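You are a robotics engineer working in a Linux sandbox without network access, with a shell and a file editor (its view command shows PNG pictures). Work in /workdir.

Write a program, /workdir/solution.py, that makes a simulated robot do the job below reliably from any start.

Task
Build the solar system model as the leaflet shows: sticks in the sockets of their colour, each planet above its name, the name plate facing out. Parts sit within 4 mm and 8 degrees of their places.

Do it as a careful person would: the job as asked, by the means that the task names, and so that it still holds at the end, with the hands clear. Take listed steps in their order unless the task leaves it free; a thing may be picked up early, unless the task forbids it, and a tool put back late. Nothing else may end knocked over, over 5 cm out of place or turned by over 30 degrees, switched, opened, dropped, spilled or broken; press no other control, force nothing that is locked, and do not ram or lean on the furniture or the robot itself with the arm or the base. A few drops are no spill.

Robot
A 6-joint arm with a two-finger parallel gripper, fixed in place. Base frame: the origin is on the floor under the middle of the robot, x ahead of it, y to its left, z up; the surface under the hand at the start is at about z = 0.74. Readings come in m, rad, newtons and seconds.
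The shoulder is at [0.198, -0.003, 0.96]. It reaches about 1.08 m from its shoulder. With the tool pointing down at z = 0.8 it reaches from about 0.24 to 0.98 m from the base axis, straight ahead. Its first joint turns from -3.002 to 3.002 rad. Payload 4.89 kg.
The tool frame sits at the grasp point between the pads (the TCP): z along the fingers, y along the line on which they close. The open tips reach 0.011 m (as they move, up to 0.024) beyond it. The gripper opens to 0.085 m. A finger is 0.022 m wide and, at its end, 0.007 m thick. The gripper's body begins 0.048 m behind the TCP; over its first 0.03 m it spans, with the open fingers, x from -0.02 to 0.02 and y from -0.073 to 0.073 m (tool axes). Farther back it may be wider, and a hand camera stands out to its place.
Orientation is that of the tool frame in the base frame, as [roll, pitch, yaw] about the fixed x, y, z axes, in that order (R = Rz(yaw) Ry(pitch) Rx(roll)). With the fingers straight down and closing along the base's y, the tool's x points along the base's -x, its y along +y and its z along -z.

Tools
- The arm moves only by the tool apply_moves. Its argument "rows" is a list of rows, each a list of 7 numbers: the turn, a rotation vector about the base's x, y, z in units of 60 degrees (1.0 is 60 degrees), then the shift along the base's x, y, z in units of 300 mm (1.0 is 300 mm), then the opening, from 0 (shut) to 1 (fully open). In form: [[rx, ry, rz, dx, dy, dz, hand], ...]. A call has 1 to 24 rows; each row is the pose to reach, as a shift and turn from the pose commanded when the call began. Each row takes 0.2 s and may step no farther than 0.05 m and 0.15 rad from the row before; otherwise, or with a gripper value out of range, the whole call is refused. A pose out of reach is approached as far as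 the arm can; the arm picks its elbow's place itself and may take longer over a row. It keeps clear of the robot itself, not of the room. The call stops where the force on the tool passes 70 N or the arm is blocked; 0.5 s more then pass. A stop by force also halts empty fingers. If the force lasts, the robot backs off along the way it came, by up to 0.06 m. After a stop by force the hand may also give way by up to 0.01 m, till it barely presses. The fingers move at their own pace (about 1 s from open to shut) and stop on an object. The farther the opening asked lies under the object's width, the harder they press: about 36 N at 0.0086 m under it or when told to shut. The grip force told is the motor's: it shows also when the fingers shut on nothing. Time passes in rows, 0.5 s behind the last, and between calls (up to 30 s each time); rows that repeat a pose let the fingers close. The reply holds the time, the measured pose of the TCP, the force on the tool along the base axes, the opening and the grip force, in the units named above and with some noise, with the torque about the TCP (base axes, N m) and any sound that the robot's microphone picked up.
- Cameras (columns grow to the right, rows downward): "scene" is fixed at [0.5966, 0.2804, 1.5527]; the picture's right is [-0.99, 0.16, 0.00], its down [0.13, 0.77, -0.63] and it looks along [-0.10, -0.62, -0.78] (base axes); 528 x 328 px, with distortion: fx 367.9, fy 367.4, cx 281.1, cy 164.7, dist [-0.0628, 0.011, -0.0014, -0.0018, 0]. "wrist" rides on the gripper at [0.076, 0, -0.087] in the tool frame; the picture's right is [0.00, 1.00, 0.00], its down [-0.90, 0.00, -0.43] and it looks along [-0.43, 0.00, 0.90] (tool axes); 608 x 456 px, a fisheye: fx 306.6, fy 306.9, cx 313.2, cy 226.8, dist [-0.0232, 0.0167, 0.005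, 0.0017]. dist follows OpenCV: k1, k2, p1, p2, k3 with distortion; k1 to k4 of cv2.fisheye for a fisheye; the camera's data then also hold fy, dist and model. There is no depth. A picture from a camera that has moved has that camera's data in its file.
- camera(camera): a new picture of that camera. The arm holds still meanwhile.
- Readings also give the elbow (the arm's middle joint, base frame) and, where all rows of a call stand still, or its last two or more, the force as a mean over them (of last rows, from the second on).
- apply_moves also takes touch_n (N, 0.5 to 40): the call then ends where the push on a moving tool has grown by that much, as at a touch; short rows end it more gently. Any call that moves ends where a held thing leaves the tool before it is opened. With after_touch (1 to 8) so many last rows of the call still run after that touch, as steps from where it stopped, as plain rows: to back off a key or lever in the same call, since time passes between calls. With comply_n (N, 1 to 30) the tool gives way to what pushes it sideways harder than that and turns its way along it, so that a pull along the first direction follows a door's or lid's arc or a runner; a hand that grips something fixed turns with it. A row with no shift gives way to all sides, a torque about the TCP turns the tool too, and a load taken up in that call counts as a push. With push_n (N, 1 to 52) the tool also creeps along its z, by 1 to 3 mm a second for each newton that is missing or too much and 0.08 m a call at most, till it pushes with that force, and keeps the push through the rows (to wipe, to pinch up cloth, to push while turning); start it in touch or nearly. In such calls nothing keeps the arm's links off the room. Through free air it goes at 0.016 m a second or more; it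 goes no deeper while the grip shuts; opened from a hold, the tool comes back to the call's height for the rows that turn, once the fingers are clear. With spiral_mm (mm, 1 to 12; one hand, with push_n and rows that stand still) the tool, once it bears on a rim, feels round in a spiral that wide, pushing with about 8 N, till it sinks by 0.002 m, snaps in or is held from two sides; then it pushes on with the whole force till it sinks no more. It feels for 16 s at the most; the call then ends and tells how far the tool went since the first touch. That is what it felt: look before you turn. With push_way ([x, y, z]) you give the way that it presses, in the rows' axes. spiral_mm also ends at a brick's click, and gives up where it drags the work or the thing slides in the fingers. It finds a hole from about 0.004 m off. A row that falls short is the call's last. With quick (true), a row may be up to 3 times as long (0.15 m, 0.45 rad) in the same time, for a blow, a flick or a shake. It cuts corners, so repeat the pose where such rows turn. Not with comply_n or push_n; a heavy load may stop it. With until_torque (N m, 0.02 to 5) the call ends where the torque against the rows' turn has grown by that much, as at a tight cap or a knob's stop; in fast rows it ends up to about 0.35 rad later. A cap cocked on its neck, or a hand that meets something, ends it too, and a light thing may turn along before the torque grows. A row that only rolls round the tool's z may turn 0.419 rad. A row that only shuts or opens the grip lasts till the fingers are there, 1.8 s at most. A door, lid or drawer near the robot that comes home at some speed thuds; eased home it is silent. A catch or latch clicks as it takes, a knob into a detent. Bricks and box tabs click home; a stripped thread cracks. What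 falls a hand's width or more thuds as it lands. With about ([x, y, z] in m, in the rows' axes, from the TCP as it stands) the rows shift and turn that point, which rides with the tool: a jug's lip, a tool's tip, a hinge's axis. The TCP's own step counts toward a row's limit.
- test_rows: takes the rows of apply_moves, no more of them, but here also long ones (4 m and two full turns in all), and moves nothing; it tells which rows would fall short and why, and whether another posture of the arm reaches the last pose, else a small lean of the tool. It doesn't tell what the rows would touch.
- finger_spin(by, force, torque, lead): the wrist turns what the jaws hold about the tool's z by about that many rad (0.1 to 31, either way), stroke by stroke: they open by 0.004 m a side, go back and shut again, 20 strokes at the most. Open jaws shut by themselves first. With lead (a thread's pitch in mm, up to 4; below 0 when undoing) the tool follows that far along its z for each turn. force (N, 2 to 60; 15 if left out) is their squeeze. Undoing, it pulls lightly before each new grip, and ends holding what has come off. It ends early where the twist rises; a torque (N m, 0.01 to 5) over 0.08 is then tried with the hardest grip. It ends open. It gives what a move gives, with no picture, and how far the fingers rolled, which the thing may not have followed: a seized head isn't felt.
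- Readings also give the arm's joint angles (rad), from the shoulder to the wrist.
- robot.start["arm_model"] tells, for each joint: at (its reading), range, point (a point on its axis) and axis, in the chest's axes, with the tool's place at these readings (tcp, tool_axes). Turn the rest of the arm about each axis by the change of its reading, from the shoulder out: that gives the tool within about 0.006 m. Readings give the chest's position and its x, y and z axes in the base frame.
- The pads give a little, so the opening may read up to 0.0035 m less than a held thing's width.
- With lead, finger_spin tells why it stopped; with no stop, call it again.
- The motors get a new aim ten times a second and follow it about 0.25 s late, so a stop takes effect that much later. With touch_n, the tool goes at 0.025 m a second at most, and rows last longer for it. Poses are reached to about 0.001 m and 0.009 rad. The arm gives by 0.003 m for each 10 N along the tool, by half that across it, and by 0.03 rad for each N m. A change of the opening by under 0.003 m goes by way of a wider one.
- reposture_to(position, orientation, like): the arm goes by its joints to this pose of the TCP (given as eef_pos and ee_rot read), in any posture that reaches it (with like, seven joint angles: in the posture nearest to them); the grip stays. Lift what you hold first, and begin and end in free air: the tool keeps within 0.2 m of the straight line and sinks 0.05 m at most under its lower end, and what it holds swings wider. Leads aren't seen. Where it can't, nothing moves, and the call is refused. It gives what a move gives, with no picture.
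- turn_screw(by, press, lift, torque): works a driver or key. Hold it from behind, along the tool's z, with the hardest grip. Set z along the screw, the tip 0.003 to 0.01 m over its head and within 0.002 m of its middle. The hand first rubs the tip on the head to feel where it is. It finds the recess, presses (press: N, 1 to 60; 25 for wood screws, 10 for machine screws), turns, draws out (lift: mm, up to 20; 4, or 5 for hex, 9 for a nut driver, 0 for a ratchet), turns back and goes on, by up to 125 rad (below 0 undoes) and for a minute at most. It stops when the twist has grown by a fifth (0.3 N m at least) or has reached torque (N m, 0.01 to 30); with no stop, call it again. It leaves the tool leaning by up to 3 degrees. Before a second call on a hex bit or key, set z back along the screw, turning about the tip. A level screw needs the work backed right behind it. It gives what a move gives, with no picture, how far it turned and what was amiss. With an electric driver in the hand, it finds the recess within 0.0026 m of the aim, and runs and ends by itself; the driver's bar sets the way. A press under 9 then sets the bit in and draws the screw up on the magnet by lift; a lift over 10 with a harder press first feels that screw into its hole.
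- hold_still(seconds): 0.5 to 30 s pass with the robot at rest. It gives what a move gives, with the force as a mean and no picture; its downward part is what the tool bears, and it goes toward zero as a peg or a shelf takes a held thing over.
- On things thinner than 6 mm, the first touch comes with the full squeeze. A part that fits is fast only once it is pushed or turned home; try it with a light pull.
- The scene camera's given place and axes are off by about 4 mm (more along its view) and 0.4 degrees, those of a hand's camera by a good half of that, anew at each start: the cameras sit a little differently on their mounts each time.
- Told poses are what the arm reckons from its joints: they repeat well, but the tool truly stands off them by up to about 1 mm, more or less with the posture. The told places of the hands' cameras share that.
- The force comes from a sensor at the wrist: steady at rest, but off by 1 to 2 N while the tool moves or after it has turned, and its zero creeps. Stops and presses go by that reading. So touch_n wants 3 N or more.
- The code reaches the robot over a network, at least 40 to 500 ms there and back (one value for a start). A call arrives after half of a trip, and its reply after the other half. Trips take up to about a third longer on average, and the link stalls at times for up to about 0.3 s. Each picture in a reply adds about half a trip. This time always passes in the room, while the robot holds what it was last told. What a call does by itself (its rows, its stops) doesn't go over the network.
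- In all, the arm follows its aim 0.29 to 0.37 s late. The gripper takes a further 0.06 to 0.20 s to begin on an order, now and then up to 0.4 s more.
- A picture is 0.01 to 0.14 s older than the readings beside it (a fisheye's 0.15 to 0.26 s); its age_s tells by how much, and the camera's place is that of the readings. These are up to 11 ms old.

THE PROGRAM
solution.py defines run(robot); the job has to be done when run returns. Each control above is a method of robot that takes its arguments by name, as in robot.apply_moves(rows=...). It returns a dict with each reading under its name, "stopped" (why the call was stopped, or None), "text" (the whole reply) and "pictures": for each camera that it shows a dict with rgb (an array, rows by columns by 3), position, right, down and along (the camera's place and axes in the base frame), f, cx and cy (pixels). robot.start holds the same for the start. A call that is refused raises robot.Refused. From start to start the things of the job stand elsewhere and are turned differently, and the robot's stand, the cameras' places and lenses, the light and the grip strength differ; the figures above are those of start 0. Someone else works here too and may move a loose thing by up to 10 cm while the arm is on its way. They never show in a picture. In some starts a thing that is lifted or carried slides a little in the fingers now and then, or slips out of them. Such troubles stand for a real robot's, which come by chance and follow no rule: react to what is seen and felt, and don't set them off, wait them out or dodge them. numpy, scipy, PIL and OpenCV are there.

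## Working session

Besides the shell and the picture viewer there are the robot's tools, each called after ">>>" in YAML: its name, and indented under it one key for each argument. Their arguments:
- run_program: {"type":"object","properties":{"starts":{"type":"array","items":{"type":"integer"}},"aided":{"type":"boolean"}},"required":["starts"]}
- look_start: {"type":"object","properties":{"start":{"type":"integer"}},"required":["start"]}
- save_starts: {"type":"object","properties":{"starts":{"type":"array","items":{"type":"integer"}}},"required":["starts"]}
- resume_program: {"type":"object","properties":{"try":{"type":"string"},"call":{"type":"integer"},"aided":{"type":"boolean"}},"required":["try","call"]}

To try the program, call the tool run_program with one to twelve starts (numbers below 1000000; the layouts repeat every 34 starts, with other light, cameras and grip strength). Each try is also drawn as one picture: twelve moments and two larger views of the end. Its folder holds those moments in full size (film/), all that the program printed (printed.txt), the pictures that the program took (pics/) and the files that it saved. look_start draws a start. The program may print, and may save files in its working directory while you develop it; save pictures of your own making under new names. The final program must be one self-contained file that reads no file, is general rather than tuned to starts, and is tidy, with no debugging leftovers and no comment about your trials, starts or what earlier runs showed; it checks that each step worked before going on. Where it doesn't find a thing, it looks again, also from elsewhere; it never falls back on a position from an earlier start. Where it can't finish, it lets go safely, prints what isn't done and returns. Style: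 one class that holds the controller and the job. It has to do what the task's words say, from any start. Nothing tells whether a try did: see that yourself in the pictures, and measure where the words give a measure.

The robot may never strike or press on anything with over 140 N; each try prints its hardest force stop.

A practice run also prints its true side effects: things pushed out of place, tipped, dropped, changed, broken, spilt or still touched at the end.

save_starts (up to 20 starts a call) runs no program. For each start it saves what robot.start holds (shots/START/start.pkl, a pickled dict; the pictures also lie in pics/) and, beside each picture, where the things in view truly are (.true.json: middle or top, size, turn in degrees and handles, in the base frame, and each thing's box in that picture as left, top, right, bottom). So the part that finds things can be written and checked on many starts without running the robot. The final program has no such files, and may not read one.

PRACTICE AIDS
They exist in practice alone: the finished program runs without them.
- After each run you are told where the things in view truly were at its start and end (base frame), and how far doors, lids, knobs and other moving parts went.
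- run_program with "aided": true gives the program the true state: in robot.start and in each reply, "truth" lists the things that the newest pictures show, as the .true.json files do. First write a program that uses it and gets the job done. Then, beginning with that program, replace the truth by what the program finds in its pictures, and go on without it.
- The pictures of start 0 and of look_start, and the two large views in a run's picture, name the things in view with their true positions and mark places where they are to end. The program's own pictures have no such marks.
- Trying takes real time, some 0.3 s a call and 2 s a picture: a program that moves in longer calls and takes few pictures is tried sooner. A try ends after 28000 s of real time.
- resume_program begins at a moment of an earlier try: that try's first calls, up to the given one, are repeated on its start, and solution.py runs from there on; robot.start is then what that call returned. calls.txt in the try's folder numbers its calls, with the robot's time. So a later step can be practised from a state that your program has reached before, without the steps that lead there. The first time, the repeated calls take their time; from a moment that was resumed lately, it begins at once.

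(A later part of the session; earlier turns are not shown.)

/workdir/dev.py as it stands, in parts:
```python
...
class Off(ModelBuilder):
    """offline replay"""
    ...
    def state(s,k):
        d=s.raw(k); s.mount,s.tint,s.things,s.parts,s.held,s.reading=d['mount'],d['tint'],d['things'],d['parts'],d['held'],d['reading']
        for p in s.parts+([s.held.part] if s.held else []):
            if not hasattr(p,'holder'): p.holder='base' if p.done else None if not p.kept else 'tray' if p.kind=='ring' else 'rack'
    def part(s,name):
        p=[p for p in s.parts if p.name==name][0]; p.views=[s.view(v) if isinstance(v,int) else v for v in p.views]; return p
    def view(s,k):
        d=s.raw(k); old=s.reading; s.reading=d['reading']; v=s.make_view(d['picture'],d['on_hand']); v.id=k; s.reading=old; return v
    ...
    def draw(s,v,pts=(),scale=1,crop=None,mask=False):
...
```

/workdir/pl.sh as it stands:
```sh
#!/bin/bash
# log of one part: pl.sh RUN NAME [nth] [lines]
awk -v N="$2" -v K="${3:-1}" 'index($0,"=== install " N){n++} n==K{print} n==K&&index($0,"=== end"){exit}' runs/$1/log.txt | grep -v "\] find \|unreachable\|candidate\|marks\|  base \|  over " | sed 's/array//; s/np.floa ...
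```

```bash
cd /workdir; cat src/90_job.py; cat src/50_survey.py
```

```text
    # ------------------------------------------------------------------ the job

    def move_thing(self, name, pose):
        """Notes a thing's new pose, and that the parts which it carries went with it."""
        old, self.things[name] = self.things[name], pose
        for part in self.parts:
            if part.holder == name:
                part.centre = self.place_in(pose, (part.centre - [old[0], old[1], old[3]]) @ self.spin(old[2]))
                part.axes = self.spin(pose[2] - old[2]) @ part.axes

    def follow_thing(self, name, views):
        """Looks for a thing near where it was, and notes its new pose if it has moved."""
        old = self.things[name]
        if self.find_thing(name, views, old, 0.15, old[2] + np.radians(np.arange(-40, 41, 4))):
            new, self.things[name] = self.things[name], old
            if self.apart(new, old) > 0.002:
                self.move_thing(name, new)

    def look_again(self):
        """Goes over the table again and notes what has been moved. Gives the pictures."""
        views = self.overview()
        for name in ("base", "rack", "tray"):
            self.follow_thing(name, views)
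        for part in self.parts:
            if part.kind == "ball" and not part.holder and not self.is_held(part):
                if part.centre is None or not self.is_seen(self.fit_part(part, views, (0.002, 0.002, 0.001))):
                    self.find_part(part, views, self.things["tray"] if part.centre is None else part.centre)
        return views

    def look_around(self, spot):
        """Pictures of a spot from three sides, from just above everything."""
        return [self.look() for heading in self.bearing(spot) + np.radians([-120, 0, 120])
                if self.travel(np.append(spot[:2], 0.97), self.downward(heading))]

    def find_again(self, part):
        """Looks for a part that is not where it was thought to be, near there first."""
        last = self.things["base"] if part.centre is None else part.centre
        views = self.look_around(last) + self.look_again()
        if part.holder and self.is_seen(self.fit_part(part, views, (0.002, 0.002, 0.0005), (0.03,) * 3)):
            return True
        part.holder = None
        if self.find_part(part, views, last, 0.2, 0.4) or self.find_part(part, views, last):
            return True
        part.centre, part.not_at = None, []
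        return False

    def is_in_place(self, part, views):
        """Whether a part is seen to sit in its place, in these views or else with new ones from other sides.

        A part that is seen there, even askew, is noted as it sits."""
        heading, shown, part.holder = self.heading, [], None
        seated = self.altered(part, centre=self.seat(part)[0], axes=self.spin(self.things["base"][2]), holder="base")
        for side in (None, 90, -90, 180):
            if side is not None:
                views = [self.look_at(seated, heading + np.radians([side, side - 30, side + 30]), 0.2, 0.65)]
            if any(views) and self.is_seen(fitted := self.fit_seated(seated, shown + views)):
                self.note("check", part.name, fitted.centre - seated.centre, fitted.axes[:, 2], fitted.share, fitted.contrast)
                part.centre, part.axes, part.holder, shown = fitted.centre, fitted.axes, "base", shown + views
                if np.linalg.norm(part.centre - seated.centre) < 0.0035 and part.axes[2, 2] > np.cos(0.1):
                    return True
        return False

    def confirm(self, part, views):
        """Notes whether a part sits in its place. A heavy ball may lean with its stick; it is straightened first."""
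        part.done = self.is_in_place(part, views)
        for _ in range(3 if part.name in HEAVY else 0):
            offset = part.centre - self.seat(part)[0]
            if not (part.holder and offset[2] < 0.002 and 0.0028 < np.hypot(*offset[:2]) < 0.006):
                break
            self.straighten(part)
            part.done = self.is_in_place(part, [])

    def install(self, part):
        """Brings one part to its place, turning it upright on the table first where it needs that."""
        known, failures = part.centre is not None, 0
        for _ in range(24):
            if part.done or failures > 8 or not self.is_ready(part) or self.reading["clock"] > TIME_LIMIT:
                break
            if not known and not self.find_again(part):
                failures += 2
            elif not (part.holder and part.kind != "plate" or self.study(part)):
                known, failures = False, failures + 1
            elif not (self.clear_way(part) and self.pick(part)):
                known, failures = not part.holder and failures % 2 < 1, failures + 1
            elif self.held.direct and self.is_ready(part) and self.insert(part):
                self.confirm(part, [self.look()])
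                known, failures = part.holder, failures + 1
            elif self.still_holding():
                failures += 1 if self.held.direct else 0.5
                part.doubted = self.held.direct and not part.doubted
                known = self.put_aside()
            else:
                over_place = np.linalg.norm((part.centre - self.seat(part)[0])[:2]) < 0.008
                part.done = over_place and self.is_in_place(part, [])
                known = part.holder

    def clear_way(self, part):
        """Pushes a lying stick into the open, or stands other parts aside. Tells whether the part is still seen."""
        for _ in range(3):
            if any(self.usable_grips(part, self.grips(part))) or not self.nudge(part):
                break
            if not self.study(part):
                return False
        blockers = self.blockers(part)
        for other in blockers:
            self.note("clear away", other.name)
            if not (other.holder or self.study(other)):
                other.centre = None
                continue
            if not self.pick(other):
                return False
            other.done = False
            if not self.put_aside():
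                self.find_again(other)
        return not blockers or part.holder or self.study(part)

    def put_aside(self):
        """Frees the hand by standing the held part on the table. Tells whether it was put down rather than lost."""
        for use_cups in (True, False, False):
            if self.still_holding() and self.set_down(use_cups):
                return True
            if not self.still_holding():
                return False
            self.rise()
        raise RuntimeError(f"there is no way to put down the {self.held.part.name}")

    def rise(self):
        self.slide(np.append(self.position[:2], max(self.position[2], OVERVIEW_Z)), step=0.03)

    def inspect(self):
        """Looks the model over from four sides and notes which parts sit in their places."""
        centre, views = self.place_in(self.things["base"], [0, 0, 0.95]), []
        for heading in self.bearing(centre) + np.radians([-135, -45, 45, 135]):
            axes = self.downward(heading, 0.15)
            if self.travel(centre - 0.1 * self.spin(heading)[:, 0], axes):
                views.append(self.look())
        self.follow_thing("base", views or [self.view_from_above(centre)])
        for part in reversed(self.parts):
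            hidden = part.kind == "stick" and any(other.done and self.support(other) is part for other in self.parts)
            if self.is_ready(part) and not hidden:
                self.confirm(part, views)

    def is_ready(self, part):
        """Whether what the part is to rest on is in place."""
        return self.support(part) is None or self.support(part).done

    def next_part(self, given_up):
        """The first part of the leaflet that is still missing and has its place ready."""
        missing = (part for part in self.parts if not part.done and part.name not in given_up)
        return next(filter(self.is_ready, missing), None)

    def assemble(self):
        views = self.survey() or self.survey()
        if views is None:
            raise RuntimeError("the kit was not found on the table")
        self.parts = self.list_parts()
        for part in self.parts:
            if part.centre is None:
                self.find_part(part, views, self.things["tray"])
        for _ in range(3):
            given_up = set()
            while part := self.next_part(given_up):
                self.install(part)
                if self.is_ready(part) and not part.done:
                    given_up.add(part.name)
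            self.inspect()
            if all(part.done for part in self.parts):
                return

    def build(self):
        """Does the job, leaves the hand empty and high, and tells what is not done."""
        for step in (self.assemble, self.put_aside, self.rise):
            try:
                step()
            except (RuntimeError, self.robot.Refused) as trouble:
                print(f"Stopped: {trouble}")
        missing = [part.name for part in self.parts if not part.done] if self.parts else ["the whole model"]
        print("Not done: " + ", ".join(missing) if missing else "The model is complete.")

    def note(self, *what):
        pass
    # ------------------------------------------------------------------ the things on the table

    def thing_marks(self, name):
        """The pattern of colours by which a thing is found."""
        def rim(size, z, count=8):
            return self.polygon(self.corners(*size, z), count)[:, :3]

        def circle(centre, radius, count):
            return self.arc(np.array(centre, float), UP, radius, count)[:, :3]

        if name == "base":
            marks = [("navy", 1, circle([0, 0, DISC_Z], 0.123, 24)), ("navy", -1, circle([0, 0, DISC_Z], 0.152, 24))]
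            for colour in ("red", "yellow", "green", "blue"):
                spots = [self.socket_spot(socket, RIM_Z - 0.004) for socket in SOCKETS if SOCKETS[socket][2] == colour]
                marks.append((colour, 0.25, np.array(spots)))
            return marks
        if name == "leaflet":
            sheet = [("paper", 0.25, self.leaflet_spots(np.linspace(-0.2, 0.2, 9), up)) for up in (0.008, 0.285)]
            sheet += [("paper", 0.25, self.leaflet_spots([-0.11, 0.02, 0.06, 0.18], 0.045))]
            discs = [("navy", 0.4, self.leaflet_spots([-0.06, -0.03, 0.10, 0.125], 0.035)),
                     ("navy", 0.4, self.leaflet_spots([-0.18, -0.15, -0.09, 0.0, 0.08, 0.16], 0.205))]
            before = np.linspace((-0.2, -0.015, TABLE_Z), (0.2, -0.015, TABLE_Z), 9)
            return sheet + discs + [("table", 0.3, before)]
        size = np.array(SIZES[name])
        if name == "table":
            return [("table", weight, rim(size + grown, TABLE_Z, 14))
                    for weight, grown in ((0.5, -0.3), (1.5, -0.04), (-2.5, 0.04), (-1, 0.2))]
        if name == "bin":
            return [("paper", 0.6, rim(size - 0.02, BIN_Z)), ("table", -0.4, rim(size - 0.02, BIN_Z)),
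                    ("paper", -0.3, rim(size + 0.05, BIN_Z)), ("cloth", 0.6, rim(size / 3, 0.81, 3))]
        marks = [("wood", 1, rim(size - 0.02, BOARD_Z)), ("wood", -1, rim(size + 0.02, BOARD_Z))]
        if name == "tray":
            return marks + [("cream", 0.25, circle([0, PEDESTAL_Y, 0.76], 0.025, 10))]
        return marks + [(colour, 0.15, np.array([[x, y, 0.785] for c, x, y in CUPS if c == colour]))
                        for colour in ("red", "yellow", "green", "blue")]

    def thing_outline(self, name, pose, eye):
        if name == "base":
            pieces = [(self.arc(self.place_in(pose, [0, 0, DISC_Z]), UP, DISC_RADIUS, 100), "navy")]
            filled = [part.seat for part in self.parts if part.done]
            rims = []
            for socket in SOCKETS:
                top, extra = self.place_in(pose, self.socket_spot(socket, RIM_Z)), 0.002 * (socket == "Sun")
                if socket in filled:
                    rims.append(self.rod_outline(top - 0.02 * UP, top, 0.009 + 1.5 * extra, eye, 5, (False, False)))
                else:
                    rims += [self.arc(top, UP, 0.0051 + extra, 12),
                             self.arc(top, UP, 0.009 + 1.5 * extra, 10, top - eye, 1.4)]
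            return pieces + [(np.vstack(rims), None)]
        if name == "leaflet":
            across, up, _ = self.corners(LEAFLET_WIDTH, LEAFLET_HEIGHT, 0, LEAFLET_HEIGHT / 2).T
            corners = self.leaflet_spots(across, up)
            return [(self.polygon(self.place_in(pose, corners), 25), "paper")]
        z, colour = dict(table=(TABLE_Z, "table"), bin=(BIN_Z, "paper")).get(name, (BOARD_Z, "wood"))
        return [(self.polygon(self.place_in(pose, self.corners(*SIZES[name], z)), 25), colour)]

    def fit_thing(self, name, views, pose, reach):
        return self.fit(views, lambda x, eye: self.thing_outline(name, x, eye), pose, [0.01, 0.01, 0.05, 0.0003], reach)

    def find_thing(self, name, views, centre, span, yaws=np.radians(np.arange(0, 360, 4))):
        """Searches for a thing around a place, first coarsely, and notes its pose. Tells whether it was found."""
        marks = self.thing_marks(name)
        (pose, _), = self.search(views, marks, centre, span, yaws, 0.02 if name == "table" else 0.01)
        (pose, score), = self.search(views, marks, pose, 0.024, pose[2] + np.radians(np.arange(-8, 8.1, 1)), 0.004)
        fit = self.fit_thing(name, views, pose, 0.008)
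        self.note("find", name, fit.values, score, fit.share)
        if score < 0.35:
            return False
        self.things[name] = fit.values
        return True

    def bearing(self, spot):
        return np.arctan2(*(spot[:2] - self.arm.hub[:2])[::-1])

    def view_from_above(self, spot):
        """A picture of a spot from high up, as near over it as the arm reaches."""
        heading, distance = self.bearing(spot), np.linalg.norm(spot[:2] - self.arm.hub[:2])
        for radius in np.clip(distance + 0.03, (0.36, 0.45, 0.45), (0.8, 0.72, 0.6)):
            position = np.append(self.arm.hub[:2] + radius * self.spin(heading)[:2, 0], OVERVIEW_Z)
            if self.travel(position, self.downward(heading, np.clip(2.2 * (distance + 0.03 - radius), 0, 0.5) - 0.2)):
                break
        return self.look()

    def overview(self):
        """Pictures of the whole table top."""
        spots = [(-0.33, -0.15, 0), (-0.02, -0.22, 0), (0.15, 0.02, 0), (0.44, 0.06, 0), (0.4, -0.22, 0)]
        spots = self.place_in(self.things["table"], spots)
        if np.linalg.norm(spots[-1, :2] - self.position[:2]) < np.linalg.norm(spots[0, :2] - self.position[:2]):
            spots = spots[::-1]
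        return [self.view_from_above(spot) for spot in spots]

    def table_tint(self, views):
        """The colour that the table around the base has in these views."""
        spots = self.arc(self.place_in(self.things["base"], [0, 0, TABLE_Z]), UP, DISC_RADIUS + 0.03, 300)[:, :3]
        seen = [self.project(view, spots) for view in views]
        tints = np.vstack([self.sample(view.chroma, pixels)[self.sample(view.free, pixels) > 0.9]
                           for view, pixels in zip(views, seen)])
        tint = np.array(TABLE_TINT)
        for reach in (0.15, 0.1, 0.06, 0.04):
            near = np.linalg.norm(tints - tint, axis=1) < reach
            tint = np.median(tints[near], 0) if near.sum() > 10 else tint
        return tint.astype(np.float32)

    def balance_colours(self, views):
        """Takes the table's colour in the hand camera as the reference, and matches the scene camera to it."""
        self.tint = self.table_tint([view for view in views if view.on_hand])
        for view in views:
            view.chroma += 0 if view.on_hand else self.tint - self.table_tint([view])
            view.maps.clear()

    def calibrate(self):
        """Looks at the base with the hand turned several ways, which tells how the camera sits on the hand."""
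        centre = self.place_in(self.things["base"], [0, 0, 0.88])
        away = self.bearing(centre) - 0.25
        views = []
        for turn, pitch, rise in ((2.6, 0, 0), (1.3, 0, 0.04), (0, 0, 0), (0, -0.4, 0.08),
                                  (-1.3, 0, 0), (-2.6, 0, 0.04)):
            axes = self.downward(away + turn, pitch)
            if self.travel(centre + rise * UP - 0.01 * axes[:, 0], axes):
                views.append(self.look())
        if len(views) < 3:
            return False
        self.balance_colours(views)
        spread = [0.005, 0.005, 0.02, 0.0004] + [0.003] * 3 + [0.005] * 3
        fit = self.fit(views, lambda x, eye: self.thing_outline("base", x, eye),
                       np.append(self.things["base"], self.mount), spread, 0.005, with_mount=True)
        self.note("calibrate", fit.values, fit.share, self.tint)
        if fit.share < 0.6:
            return False
        self.things["base"], self.mount = fit.values[:4], fit.values[4:]
        return True

    def survey(self):
        """Finds the table, the base and the other large things. Gives pictures of the whole table, or None."""
        self.rise()
        views = [self.look("scene"), self.look()]
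        for bearing in (None, -0.6, 0.4, -1.5, 1.3):
            if bearing is not None:
                views.append(self.view_from_above(self.arm.hub + 0.55 * self.spin(bearing)[:, 0]))
            if self.find_thing("base", views, np.array([0.45, 0.0]), 0.75):
                break
        else:
            return None
        base = self.things["base"]
        views.append(self.view_from_above(base))
        if not self.find_thing("base", views[-1:], base, 0.15):
            return None
        self.balance_colours(views)
        if not self.find_thing("table", views, base, 0.45, np.radians(np.arange(0, 180, 3))):
            return None
        if self.local("table", self.arm.hub)[1] > 0:
            self.things["table"][2] += np.pi
        views = self.overview()
        self.find_thing("table", views, self.things["table"], 0.1, self.things["table"][2:3])
        table = self.things["table"]
        if not all([self.find_thing(name, views, table, 0.6) for name in ("base", "rack", "tray", "leaflet")]):
            return None
        self.find_thing("bin", views, table, 0.6, table[2] + np.radians([-8, -4, 0, 4, 8, 82, 86, 90, 94, 98]))
        if not self.calibrate():
            return None
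        for view in views:
            view.maps.clear()
        for name in ("rack", "tray", "leaflet"):
            self.things[name] = self.fit_thing(name, views, self.things[name], 0.004).values
        return views
```

```bash
cd /workdir; cat dev.py; ./pl.sh 035_start228 "Mercury" 1 60; ls runs/035_start228 | head -20
```

```text
import sys,os,time,pickle; sys.path.insert(0,'/workdir')
import numpy as np
from core import *
np.set_printoptions(precision=4,suppress=True,linewidth=200)
def fmt(w):
    if isinstance(w,(float,np.floating)): return f'{w:.4f}'
    return str(w)
def light(parts,held):
    new={id(p):Bag(**{**vars(p),'views':[getattr(v,'id',v) for v in getattr(p,'views',[])]}) for p in parts}
    return dict(parts=list(new.values()),held=held and Bag(**{**vars(held),'part':new.get(id(held.part),held.part)}))
class DevB(ModelBuilder):
    def __init__(s,robot):
        s.nv=0; s.t0=time.time(); os.makedirs('views',exist_ok=True); s.logf=open('log.txt','w'); super().__init__(robot)
    def note(s,*w): print(f"[{s.reading['clock']:.0f}s v{s.nv-1}]",*map(fmt,w),file=s.logf,flush=True)
    def make_view(s,picture,on_hand):
        v=super().make_view(picture,on_hand); v.id=s.nv
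        rd={k:x for k,x in s.reading.items() if k not in('pictures',)}
        pickle.dump(dict(picture=picture,on_hand=on_hand,reading=rd,mount=s.mount,tint=s.tint,things=s.things,**light(s.parts,s.held)),open(f'views/{s.nv}.pkl','wb')); s.nv+=1
        return v
    def follow(s,poses,rest=0,**o):
        ok=super().follow(poses,rest,**o)
        known=('clock','eef_pos','ee_rot','wrist_force','moment','finger_gap','gripper_force','joint angles','elbow','joints allow','chest','mean force')
        ex=[l[:150] for l in s.reading['text'].split('\n') if not l.startswith(known) and 'as much as was asked' not in l]
        if ex: s.note('   reply',ex)
        return ok
    def reachable(s,poses):
        ok=super().reachable(poses)
        if not ok: s.note('   unreachable',poses[-1][0])
        return ok
class Off(ModelBuilder):
    """offline replay"""
    def __init__(s,run,k=None):
        s.run=run; st=pickle.load(open('/workdir/shots/0/start.pkl','rb')); super().__init__(Bag(start=st)); s.quiet=False
        if k is not None: s.state(k)
    def note(s,*w):
        if not s.quiet: print(*map(fmt,w))
    def raw(s,k): return pickle.load(open(f'/workdir/runs/{s.run}/views/{k}.pkl','rb'))
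    def state(s,k):
        d=s.raw(k); s.mount,s.tint,s.things,s.parts,s.held,s.reading=d['mount'],d['tint'],d['things'],d['parts'],d['held'],d['reading']
        for p in s.parts+([s.held.part] if s.held else []):
            if not hasattr(p,'holder'): p.holder='base' if p.done else None if not p.kept else 'tray' if p.kind=='ring' else 'rack'
    def part(s,name):
        p=[p for p in s.parts if p.name==name][0]; p.views=[s.view(v) if isinstance(v,int) else v for v in p.views]; return p
    def view(s,k):
        d=s.raw(k); old=s.reading; s.reading=d['reading']; v=s.make_view(d['picture'],d['on_hand']); v.id=k; s.reading=old; return v
    def count(s): return len(os.listdir(f'/workdir/runs/{s.run}/views'))
    def draw(s,v,pts=(),scale=1,crop=None,mask=False):
        im=v.lens['rgb'][...,::-1].copy()
        if mask: im[v.free<0.5]=im[v.free<0.5]//2+np.array([90,0,0],'uint8')
        im=cv2.resize(im,None,fx=scale,fy=scale,interpolation=cv2.INTER_CUBIC)
        for P in pts:
            if P.shape[1]>6: P=P[P[:,6]>0]
            for u in s.project(v,P[:,:3]): cv2.circle(im,tuple(np.clip(np.round((u+.5)*scale-.5),-99,9999).astype(int)),1 if scale>1.4 else 0,(255,0,255),-1)
        if crop is not None:
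            c,w=crop; u=(s.project(v,np.array(c))+.5)*scale; im=cv2.getRectSubPix(im,(w,w),tuple(map(float,u)))
        return im
def truth_lines(t):
    return [f"{x['name']} {np.array(x['centre'])} tilt {x.get('tilt')} yaw {x.get('yaw')} z {x.get('foot_top_z')}" for x in t]
class Abort(BaseException): pass
class DevT(DevB):
    """also logs the truth nearest to the part in work"""
    cur=None; only=None; cap=1500; partcap=300; stop=True; tp=None
    def go(s,**k):
        vars(s).update(k)
        try: s.build()
        except Abort as e: print('ABORT',e); s.note('ABORT',e)
    drops={}; armed=None
    def travel(s,*a,**k):
        if s.held and s.drops.get(s.held.part.name): s.armed=s.held.part.name
        try: return super().travel(*a,**k)
        finally: s.armed=None
    def follow(s,poses,*a,**k):
        if time.time()-s.t0>s.cap: raise Abort('cap')
        if s.tp and time.time()-s.tp>s.partcap: raise Abort('part cap')
        if s.armed:
            f=s.drops[s.armed].pop(0); s.armed=None
            if f is not None:
                far=np.array([np.linalg.norm((p[0]-poses[-1][0])[:2]) for p in poses]); n=max(1,int(np.argmax(far<=f))-1)
                head,tail=poses[:max(0,n-8)],poses[max(0,n-8):n+3]
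                if head: super().follow(head)
                rows=s.rows(tail,head[-1] if head else (s.position,s.axes))
                for r in rows[min(n,8)-1:]: r[6]=min(1,(s.held.width+0.008)/FULL_GAP)
                s.reading=s.robot.apply_moves(rows=rows+[rows[-1]]*3); s.set_opening(0); s.note('DROP',s.held.part.name,s.position); return False
        return super().follow(poses,*a,**k)
    def install(s,part):
        if s.only is not None and not any(o==part.name or o==part.kind or (o==part.seat and part.kind!='ring') for o in s.only): return
        s.cur=part; s.tp=time.time(); s.note('=== install',part.name); super().install(part); s.note('=== end',part.name,part.done,'real',round(time.time()-s.t0)); s.tp=None
        if s.stop and not part.done: raise Abort('failed '+part.name)
    def look(s,camera='wrist'):
        r=s.robot.camera(camera=camera); v=s.make_view(r['pictures'][camera],camera=='wrist'); t=r.get('truth')
        if t and s.cur is not None and s.cur.centre is not None:
            c=s.position+s.axes@s.held.centre if s.held else s.cur.centre
            k=min(t,key=lambda x:np.linalg.norm(np.array(x['centre'])-c))
            if np.linalg.norm(np.array(k['centre'])-c)<0.02 and str(k)!=getattr(s,'lastt',0): s.note('      truth',truth_lines([k])[0]); s.lastt=str(k)
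        return v
import re
NAMES=dict(grey='Mercury',red='Mars',cream='Venus',blue='Earth',brown='Jupiter',yellow='Saturn',teal='Uranus')
def surveyed(run):
    """offline state right after the survey, with the overview"""
    o=Off(run); L=open(f'/workdir/runs/{run}/log.txt').read()
    m=re.search(r'v(\d+)\] calibrate \[(.*?)\] (\S+) \[(.*?)\]',L); o.state(int(m.group(1))); vals=np.array(m.group(2).split(),float)
    o.things['base'],o.mount=vals[:4],vals[4:]; o.tint=np.array(m.group(4).split(),'f4')
    k=int(re.search(r'v(\d+)\] find rack',L).group(1)); views=[o.view(j) for j in range(k-4,k+1)]
    for n in ('rack','tray'): o.things[n]=o.fit_thing(n,views,o.things[n],0.004).values
    o.parts=o.list_parts(); return o,views
def sets():
    import glob
    out=[]
    for f in sorted(glob.glob('/workdir/runs/013_*/log.txt')):
        for m in re.finditer(r'SET (\w+) (\d+) (\d+) (\w+)',open(f).read()):
            out.append((f.split('/')[-2],m.group(1),int(m.group(2)),int(m.group(3)),None if m.group(4)=='None' else int(m.group(4))))
    return out
def allsets():
    return sets()+[('010_start0',n,a,b+1,0) for n,a,b in (('Mars',124,128),('Mercury',132,136),('Earth',140,144),('Saturn',234,238),('Jupiter',352,356),('Neptune',370,374),('Uranus',492,495),('Sun',849,853))]+[('011_start0','Saturn',53,58,0)]
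[422s v45] === install Mercury
[429s v46] refit Mercury 1 [ 0.2708 -0.6346 0.75 ] [ 0.0657 0.1826 -0.981 ] True 0.5033 0.0564
[476s v55] refit Mercury 1 [ 0.554 -0.4602 0.7531] [0. 0. 1.] False 0.5170 0.4665
[484s v56] refit Mercury 2 [ 0.5528 -0.457 0.7518] [0. 0. 1.] False 0.3919 0.1988
[579s v73] refit Mercury 1 [ 0.4567 -0.1808 0.7661] [0. 0. 1.] False 0.6316 0.7146
[583s v74] refit Mercury 2 [ 0.4577 -0.1786 0.7721] [0. 0. 1.] False 0.6672 0.6352
[588s v75] refit Mercury 3 [ 0.4584 -0.1811 0.7662] [ 0.0516 -0.6044 -0.795 ] True 0.4579 0.4769
[601s v76] refit Mercury 1 [ 0.4569 -0.1809 0.7661] [ 0.0516 -0.6044 -0.795 ] False 0.5920 0.6535
[604s v77] refit Mercury 2 [ 0.4576 -0.1812 0.7661] [-0.4599 -0.5146 -0.7237] True 0.6667 0.6280
[658s v86] refit Mercury 1 [ 0.27 -0.6345 0.75 ] [ 0.3691 -0.027 -0.929 ] True 0.3954 0.0719
[703s v95] refit Mercury 1 [ 0.58 -0.4809 0.753 ] [0. 0. 1.] False 0.5016 0.3842
[707s v96] refit Mercury 2 [ 0.5696 -0.48 0.7537] [0. 0. 1.] False 0.3297 0.1463
[752s v104] === end Mercury False real 831
calls.txt
film
film.png
log.txt
pics
printed.txt
solution.py
views
```

```bash
cd /workdir; cat > t50.py <<'E'
from dev import *
o=Off('035_start228')
ims=[]
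for k in (46,86,181):
    o.state(k); v=o.view(k); p=o.part('Mercury')
    c=np.array([0.268,-0.633,0.75])
    ims.append(np.hstack([cv2.resize(o.draw(v),(400,300)),o.draw(v,scale=3,crop=(c,300))]))
cv2.imwrite('v/a.png',np.vstack(ims))
E
python3 t50.py; grep -n "Mercury" runs/035_start228/log.txt | grep -v candidate | sed -n 12,60p | cut -c1-170; cat src/40_vision.py
```

```text
194:[588s v75]   refit Mercury 3 [ 0.4584 -0.1811  0.7662] [ 0.0516 -0.6044 -0.795 ] True 0.4579 0.4769
196:[601s v76]   refit Mercury 1 [ 0.4569 -0.1809  0.7661] [ 0.0516 -0.6044 -0.795 ] False 0.5920 0.6535
198:[604s v77]   refit Mercury 2 [ 0.4576 -0.1812  0.7661] [-0.4599 -0.5146 -0.7237] True 0.6667 0.6280
208:[658s v86]   refit Mercury 1 [ 0.27   -0.6345  0.75  ] [ 0.3691 -0.027  -0.929 ] True 0.3954 0.0719
220:[703s v95]   refit Mercury 1 [ 0.58   -0.4809  0.753 ] [0. 0. 1.] False 0.5016 0.3842
222:[707s v96]   refit Mercury 2 [ 0.5696 -0.48    0.7537] [0. 0. 1.] False 0.3297 0.1463
230:[752s v104] === end Mercury False real 831
477:[1412s v172] check red stick of Mercury [-0.0003  0.0002 -0.    ] [-0.0008  0.0034  1.    ] 0.7822 0.4389
478:[1412s v172] === install Mercury
491:[1468s v181]   refit Mercury 1 [ 0.2675 -0.6334  0.7501] [ 0.1056  0.1265 -0.9863] True 0.6500 0.2719
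493:[1474s v182]   refit Mercury 2 [ 0.2678 -0.6332  0.7502] [ 0.1185  0.2599 -0.9583] True 0.6531 0.2165
494:[1480s v182] grip Mercury [ 0.2668 -0.6232  0.7677] (array([-0.5212, -0.05  ,  0.    ]), np.float64(-1.4751283535352917)) room 0.0089 gap 0.0340 direct False [ 0.866 
499:[1498s v183] set down Mercury True [0.7526 0.0219 0.7857] (array([1.0313, 0.1818, 0.    ]), np.float64(-1.3962634015954642)) 0.0021 [-0.9583  0.1428  0.2474]
502:[1512s v184]   refit Mercury 1 [0.7501 0.0391 0.7753] [-0.0266  0.9683  0.2482] False 0.7917 0.4136
504:[1520s v185]   refit Mercury 2 [0.7501 0.0388 0.7745] [0.2307 0.973  0.0017] True 0.8646 0.3856
505:[1526s v185] grip Mercury [0.754  0.0549 0.7861] (array([-0.934 ,  0.2215,  0.    ]), np.float64(1.3379973849442004)) room 0.0017 gap 0.0340 direct False [-0.5736  0.
510:[1571s v186] set down Mercury False [0.807  0.1159 0.7671] (array([0.3927, 0.4679, 0.    ]), np.float64(2.443460952792061)) 0.0341 [-0.0017  0.      1.    ]
513:[1583s v187]   refit Mercury 1 [0.8013 0.1239 0.7498] [0. 0. 1.] False 0.7554 0.7002
515:[1586s v188]   refit Mercury 2 [0.8011 0.1243 0.7485] [0. 0. 1.] False 0.8629 0.6344
517:[1598s v189]   refit Mercury 3 [0.8008 0.1245 0.7481] [0. 0. 1.] False 0.8206 0.5853
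519:[1602s v190]   refit Mercury 4 [0.8007 0.1244 0.7481] [0. 0. 1.] False 0.8659 0.5060
521:[1609s v191]   refit Mercury 5 [0.8008 0.1243 0.7481] [0. 0. 1.] False 0.8729 0.5186
530:[1651s v193]   refit Mercury 1 [0.8002 0.1242 0.7499] [0. 0. 1.] False 0.7748 0.6962
532:[1654s v194]   refit Mercury 2 [0.8006 0.1242 0.7483] [0. 0. 1.] False 0.8219 0.5847
534:[1660s v195]   refit Mercury 3 [0.8008 0.1242 0.7481] [0. 0. 1.] False 0.8919 0.5408
536:[1666s v196]   refit Mercury 4 [0.8008 0.1242 0.748 ] [0. 0. 1.] False 0.9090 0.5646
538:[1677s v197]   refit Mercury 5 [0.8008 0.1242 0.748 ] [0. 0. 1.] False 0.8955 0.4965
539:[1681s v197] grip Mercury [0.8008 0.1242 0.7655] (array([0., 0., 0.]), np.float64(-1.3089969389957474)) room 0.0106 gap 0.0340 direct True [ 0.  0. -1.]
544:[1697s v198] seat Mercury [ 0.4441 -0.1252  0.8221] (array([0., 0., 0.]), np.float64(-2.0943951023931957)) room 0.0063
550:[1710s v200] check Mercury [-0.      0.0011  0.    ] [0. 0. 1.] 0.9792 0.4515
551:[1710s v200] === end Mercury True real 1792
589:[1825s v213] check Mercury [ 0.0001  0.0008 -0.0006] [0. 0. 1.] 0.9073 0.5619
    # ------------------------------------------------------------------ pictures

    def look(self, camera="wrist"):
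        return self.make_view(self.robot.camera(camera=camera)["pictures"][camera], camera == "wrist")

    def make_view(self, picture, on_hand):
        rgb = picture["rgb"].astype(np.float32)
        logs = np.log(cv2.GaussianBlur(rgb, (0, 0), 1.0) + 6)
        view = Bag(lens=picture, on_hand=on_hand, tool=(self.position, self.axes), maps={},
                   sharp=cv2.GaussianBlur(rgb, (0, 0), 0.6), chroma=logs[..., [0, 2]] - logs[..., [1]],
                   light=logs.mean(2), free=np.zeros(rgb.shape[:2], np.float32))
        view.free[3:-3, 3:-3] = 1
        view.grain = np.median(np.linalg.norm(np.diff(view.sharp[60:260:2, 150:450], axis=1), axis=2))
        if on_hand:
            self.mask_hand(view, self.reading["finger_gap"])
        return view

    def mask_hand(self, view, gap):
        """Marks the fingers, the palm and the dark corners as telling nothing."""
        y, z = gap / 2, self.finger_reach(gap)
        pad = [(0.011, y, z), (0.011, y + 0.008, z), (0.011, y + 0.015, z - 0.013),
               (0.011, y + 0.015, z - 0.04), (0.011, y, z - 0.04)]
        links = [(0.0195, y + 0.001, z - 0.04), (0.0195, y + 0.032, z - 0.042), (0.0195, 0.075, -0.06),
                 (0.0195, 0.075, -0.09), (0.0195, 0.007, -0.08)]
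        palm = [(0.021, 0.0, -0.053), (0.021, 0.025, -0.053), (0.03, 0.04, -0.075),
                (0.03, 0.04, -0.1), (0.03, 0.0, -0.1)]
        for shape in (pad, links, palm):
            for side in (1, -1):
                spots = np.vstack([np.array(shape) * [face, side, 1] for face in (1, -1)])
                pixels = self.project(view, view.tool[0] + spots @ view.tool[1].T)
                cv2.fillConvexPoly(view.free, cv2.convexHull(pixels.round().astype(np.int32)), 0)
        rows, columns = np.indices(view.free.shape)
        view.free[np.hypot(columns - view.lens["cx"], rows - view.lens["cy"]) > 1.03 * view.lens["f"]] = 0

    def camera_pose(self, view, mount=None):
        """The camera's place and axes, with the hand camera's mounting error taken out."""
        lens = view.lens
        eye, frame = np.array(lens["position"], float), np.array([lens["right"], lens["down"], lens["along"]], float).T
        if not view.on_hand:
            return eye, frame
        mount, tool = self.mount if mount is None else mount, view.tool[1]
        return eye + tool @ mount[:3], self.turn(tool @ mount[3:]) @ frame

    def project(self, view, points, mount=None):
        eye, frame = self.camera_pose(view, mount)
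        x, y, z = np.moveaxis((points - eye) @ frame, -1, 0)
        lens, k = view.lens, view.lens["dist"]
        if lens["model"] == "fisheye":
            radius = np.hypot(x, y) + 1e-12
            angle = np.arctan2(radius, z)
            square = angle * angle
            scale = angle * (1 + square * (k[0] + square * (k[1] + square * (k[2] + square * k[3])))) / radius
            u, v = x * scale, y * scale
        else:
            x, y = x / np.maximum(z, 1e-3), y / np.maximum(z, 1e-3)
            square = np.minimum(x * x + y * y, 2.0)
            scale = 1 + square * (k[0] + square * (k[1] + square * k[4]))
            u = x * scale + 2 * k[2] * x * y + k[3] * (square + 2 * x * x)
            v = y * scale + 2 * k[3] * x * y + k[2] * (square + 2 * y * y)
        return np.stack([lens["f"] * u + lens["cx"], lens["fy"] * v + lens["cy"]], -1)

    @staticmethod
    def sample(image, pixels, method=cv2.INTER_LINEAR):
        """The image's values at pixels of shape (n, 2) or (n, m, 2); 0 outside it."""
        grid = np.clip(pixels, -10, 5000).astype(np.float32)
        values = cv2.remap(image, grid if grid.ndim == 3 else grid[None], None, method)
        return values if grid.ndim == 3 else values[0]

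    def likeness(self, view, colour):
        """How much each pixel looks like the colour, from 0 to 1. "foreign" is any colour but those of the surfaces."""
        if colour not in view.maps:
            chroma = view.chroma - self.tint

            def bell(name, along=0.25, across=0.13):
                wanted = np.array(COLOURS[name], np.float32)
                size = np.linalg.norm(wanted)
                u, v = wanted / size if size else (1.0, 0.0)
                paler, aside = size - chroma[..., 0] * u - chroma[..., 1] * v, chroma[..., 1] * u - chroma[..., 0] * v
                if size > VIVID:
                    paler = np.maximum(paler, -0.35 * paler)
                return np.exp(-0.5 * ((paler / (0.028 + along * size)) ** 2 + (aside / (0.028 + across * size)) ** 2))

            surfaces = [name for name in ("table", "wood", "navy") if name != colour]
            if colour == "foreign":
                like = np.prod([(1 - bell(name, 0.15, 0.06)) ** 2 for name in surfaces], axis=0)
            else:
                like = np.maximum(bell(colour), bell(SECOND_SHADE.get(colour, colour)))
                like = like * np.prod([1 - bell(name, 0.06, 0.02) for name in surfaces], axis=0)
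            view.maps[colour] = like.astype(np.float32)
        return view.maps[colour]

    def evidence(self, views, colour, points):
        """The likeness at points of shape (n, m, 3), over the views that show them; near views count most."""
        total, weights = 0.0, 1e-3
        for view in views:
            pixels = self.project(view, points)
            weight = self.sample(view.free, pixels) / ((points - self.camera_pose(view)[0]) ** 2).sum(-1)
            total, weights = total + weight * self.sample(self.likeness(view, colour), pixels), weights + weight
        return (total / weights).astype(np.float32)

    @staticmethod
    def plane(centre, count, step, z):
        offsets = np.arange(-count, count + 1) * step
        x, y = np.meshgrid(centre[0] + offsets, centre[1] + offsets, indexing="ij")
        return np.stack([x, y, np.full_like(x, z)], -1)

    def search(self, views, marks, centre, span, yaws, step, wanted=1, allowed=None):
        """Slides a pattern over the table. Marks are (colour, weight, points).

        Gives the best few (pose, score). With allowed, a test of places, heights count from the ground."""
        count = int(span / step)
        border = int(max(np.hypot(*spots[:, :2].T).max() for _, _, spots in marks) / step) + 2
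        dots = [((colour, round(z / 0.004) * 0.004), weight / len(spots), (x, y))
                for colour, weight, spots in marks for x, y, z in spots]
        layers = {}
        for colour, z in {dot[0] for dot in dots}:
            points = self.plane(centre, 2 * (count + border), step / 2, z)
            points[..., 2] += self.ground(points) if allowed else 0
            layers[colour, z] = cv2.GaussianBlur(self.evidence(views, colour, points), (0, 0), 1.0)[::2, ::2].copy()
        places, size = self.plane(centre, count, step, TABLE_Z), 2 * count + 1
        best, best_yaw = np.full((size, size), -9.0), np.zeros((size, size))
        for yaw in yaws:
            cells = np.round([dot[2] for dot in dots] @ self.spin(yaw)[:2, :2].T / step).astype(int) + border
            score = sum(weight * layers[layer][i:i + size, j:j + size]
                        for (layer, weight, _), (i, j) in zip(dots, cells))
            best_yaw[score > best] = yaw
            best = np.maximum(best, score)
        if allowed:
            best[~allowed(places)] = -9
        found = []
        for _ in range(wanted):
            cell = np.unravel_index(best.argmax(), best.shape)
            found.append((np.array([*places[cell][:2], best_yaw[cell], 0.0]), best[cell]))
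            best[np.linalg.norm(places - places[cell], axis=2) < 0.025] = -9
        return found

    @staticmethod
    def in_sight(eye, points, spheres):
        """Which of the points can be seen from the eye past the spheres."""
        rays, spots = points - eye, spheres[:, :3] - eye
        lengths = np.linalg.norm(rays, axis=1, keepdims=True)
        along = (rays / lengths) @ spots.T
        hit = ((spots ** 2).sum(1) - along ** 2 < spheres[:, 3] ** 2) & (along > 0) & (along < lengths)
        return ~hit.any(1)

    def trace(self, view, outline, spheres, mount=None):
        """An outline's pixels, their outward normals, and which of them the view shows past the spheres."""
        pixels = self.project(view, outline[:, :3], mount)
        tangent = self.unit(self.project(view, outline[:, :3] + 1e-4 * outline[:, 3:6], mount) - pixels)
        normal = np.column_stack([-tangent[:, 1], tangent[:, 0]])
        shown = outline[:, 6] * (np.minimum(*(self.sample(view.free, pixels + k * normal) for k in (-2.5, 2.5))) > 0.9)
        if spheres is not None:
            shown *= self.in_sight(self.camera_pose(view)[0], outline[:, :3], spheres)
        return pixels, normal, shown

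    def edge_counts(self, view, outline, colour, shifts, spheres):
        """For each of the shifts, the number of an outline's points that it lays on an edge of the colour."""
        _, normal, shown = self.trace(view, outline, spheres)
        pixels, normal = self.project(view, outline[:, None, :3] + shifts), normal[:, None]
        change = self.sample(view.sharp, pixels + normal) - self.sample(view.sharp, pixels - normal)
        slope, like = np.linalg.norm(change, axis=2), self.likeness(view, colour)
        contrast = self.sample(like, pixels - 3 * normal) - self.sample(like, pixels + 3 * normal)
        return shown @ (slope / (slope + 6 * view.grain) + 0.3 * contrast)

    def find_edges(self, view, outline, colour, reach, mount, spheres):
        """For each point of an outline, the best edge within so many pixels along its normal.

        Rows of (pixel, normal, visible, found, how much more the inside has the colour than the outside)."""
        pixels, normal, shown = self.trace(view, outline, spheres, mount)
        steps = np.arange(-np.ceil(reach) - 1, np.ceil(reach) + 1.1, 0.5)
        strip = pixels[:, None] + steps[:, None] * normal[:, None]
        profile = self.sample(view.sharp, strip, cv2.INTER_CUBIC)
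        slope = np.linalg.norm(profile[:, 2:] - profile[:, :-2], axis=-1)
        steps, strip = steps[1:-1], strip[:, 1:-1]
        merit = np.sqrt(slope) * np.exp(-0.3 * (steps / reach) ** 2)
        contrast = np.zeros_like(merit)
        if colour:
            like, shift = self.likeness(view, colour), 2.2 * normal[:, None]
            contrast = self.sample(like, strip - shift) - self.sample(like, strip + shift)
            merit *= 0.15 + np.clip(contrast, 0, 1)
        peak = (slope[:, 1:-1] >= slope[:, :-2]) & (slope[:, 1:-1] >= slope[:, 2:])
        rows, best = np.arange(len(pixels)), 1 + np.argmax(merit[:, 1:-1] * peak, 1)
        before, at, after = (slope[rows, best + k] for k in (-1, 0, 1))
        offset = steps[best] + 0.25 * np.clip((before - after) / np.minimum(before - 2 * at + after, -1e-6), -1, 1)
        found = shown * peak.any(1) * np.clip(at / view.grain - 1.2, 0, 1)
        return np.column_stack([pixels + offset[:, None] * normal, normal, shown, found, contrast[:, len(steps) // 2]])

    def fit(self, views, shape, guess, spread, reach, spheres=None, with_mount=False, start=0.0):
        """Fits shape(values, eye) -> [(outline, colour)] to the edges in the views, past the spheres.

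        The guess may be off by about reach. With with_mount, the last six values are the camera's mounting
        error. Gives the values, the number of visible points, the share of them on edges and their colour contrast."""
        guess, spread = np.array(guess, float), np.array(spread, float)
        values = guess + start

        def outlines(x):
            mount = x[-6:] if with_mount else None
            return [(view, shape(x, self.camera_pose(view, mount)[0]), mount) for view in views]

        def misses(x):
            pixels = np.vstack([self.project(view, np.vstack([outline[:, :3] for outline, _ in pieces]), mount)
                                for view, pieces, mount in outlines(x)])
            return ((pixels - edges[:, :2]) * edges[:, 2:4]).sum(1)

        for share in (1, 0.7, 0.45, 0.25, 0.1, 0):
            edges, scales = [], []
            for view, pieces, mount in outlines(values):
                distance = np.linalg.norm(pieces[0][0][:, :3].mean(0) - self.camera_pose(view)[0])
                pixels = 2 + share * min(reach * view.lens["f"] / distance, 30)
                for outline, colour in pieces:
                    edges.append(self.find_edges(view, outline, colour, pixels, mount, spheres))
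                    scales.append(np.full(len(outline), 0.2 * pixels))
            edges, scales = np.vstack(edges), np.concatenate(scales)
            miss = misses(values)
            slopes = [(misses(values + nudge) - miss) * 100 for nudge in np.diag(spread) / 100]
            swelling = np.full(len(miss), 0.3)
            slopes, change = np.column_stack([*slopes, swelling]), np.zeros(len(values) + 1)
            for _ in range(8):
                weights = edges[:, 5] / (1 + ((miss + slopes @ change) / scales) ** 2)
                change = -np.linalg.solve(slopes.T @ (slopes * weights[:, None]) + np.eye(len(change)),
                                          slopes.T @ (weights * miss) + np.append((values - guess) / spread, 0))
            values = values + change[:-1] * spread
        hits, visible = edges[:, 5] * (np.abs(miss + slopes @ change) < 0.8), max(edges[:, 4].sum(), 12)
        contrast = edges[:, 4] @ edges[:, 6] / visible
        return Bag(values=values, visible=visible, share=hits.sum() / visible, contrast=contrast)
```

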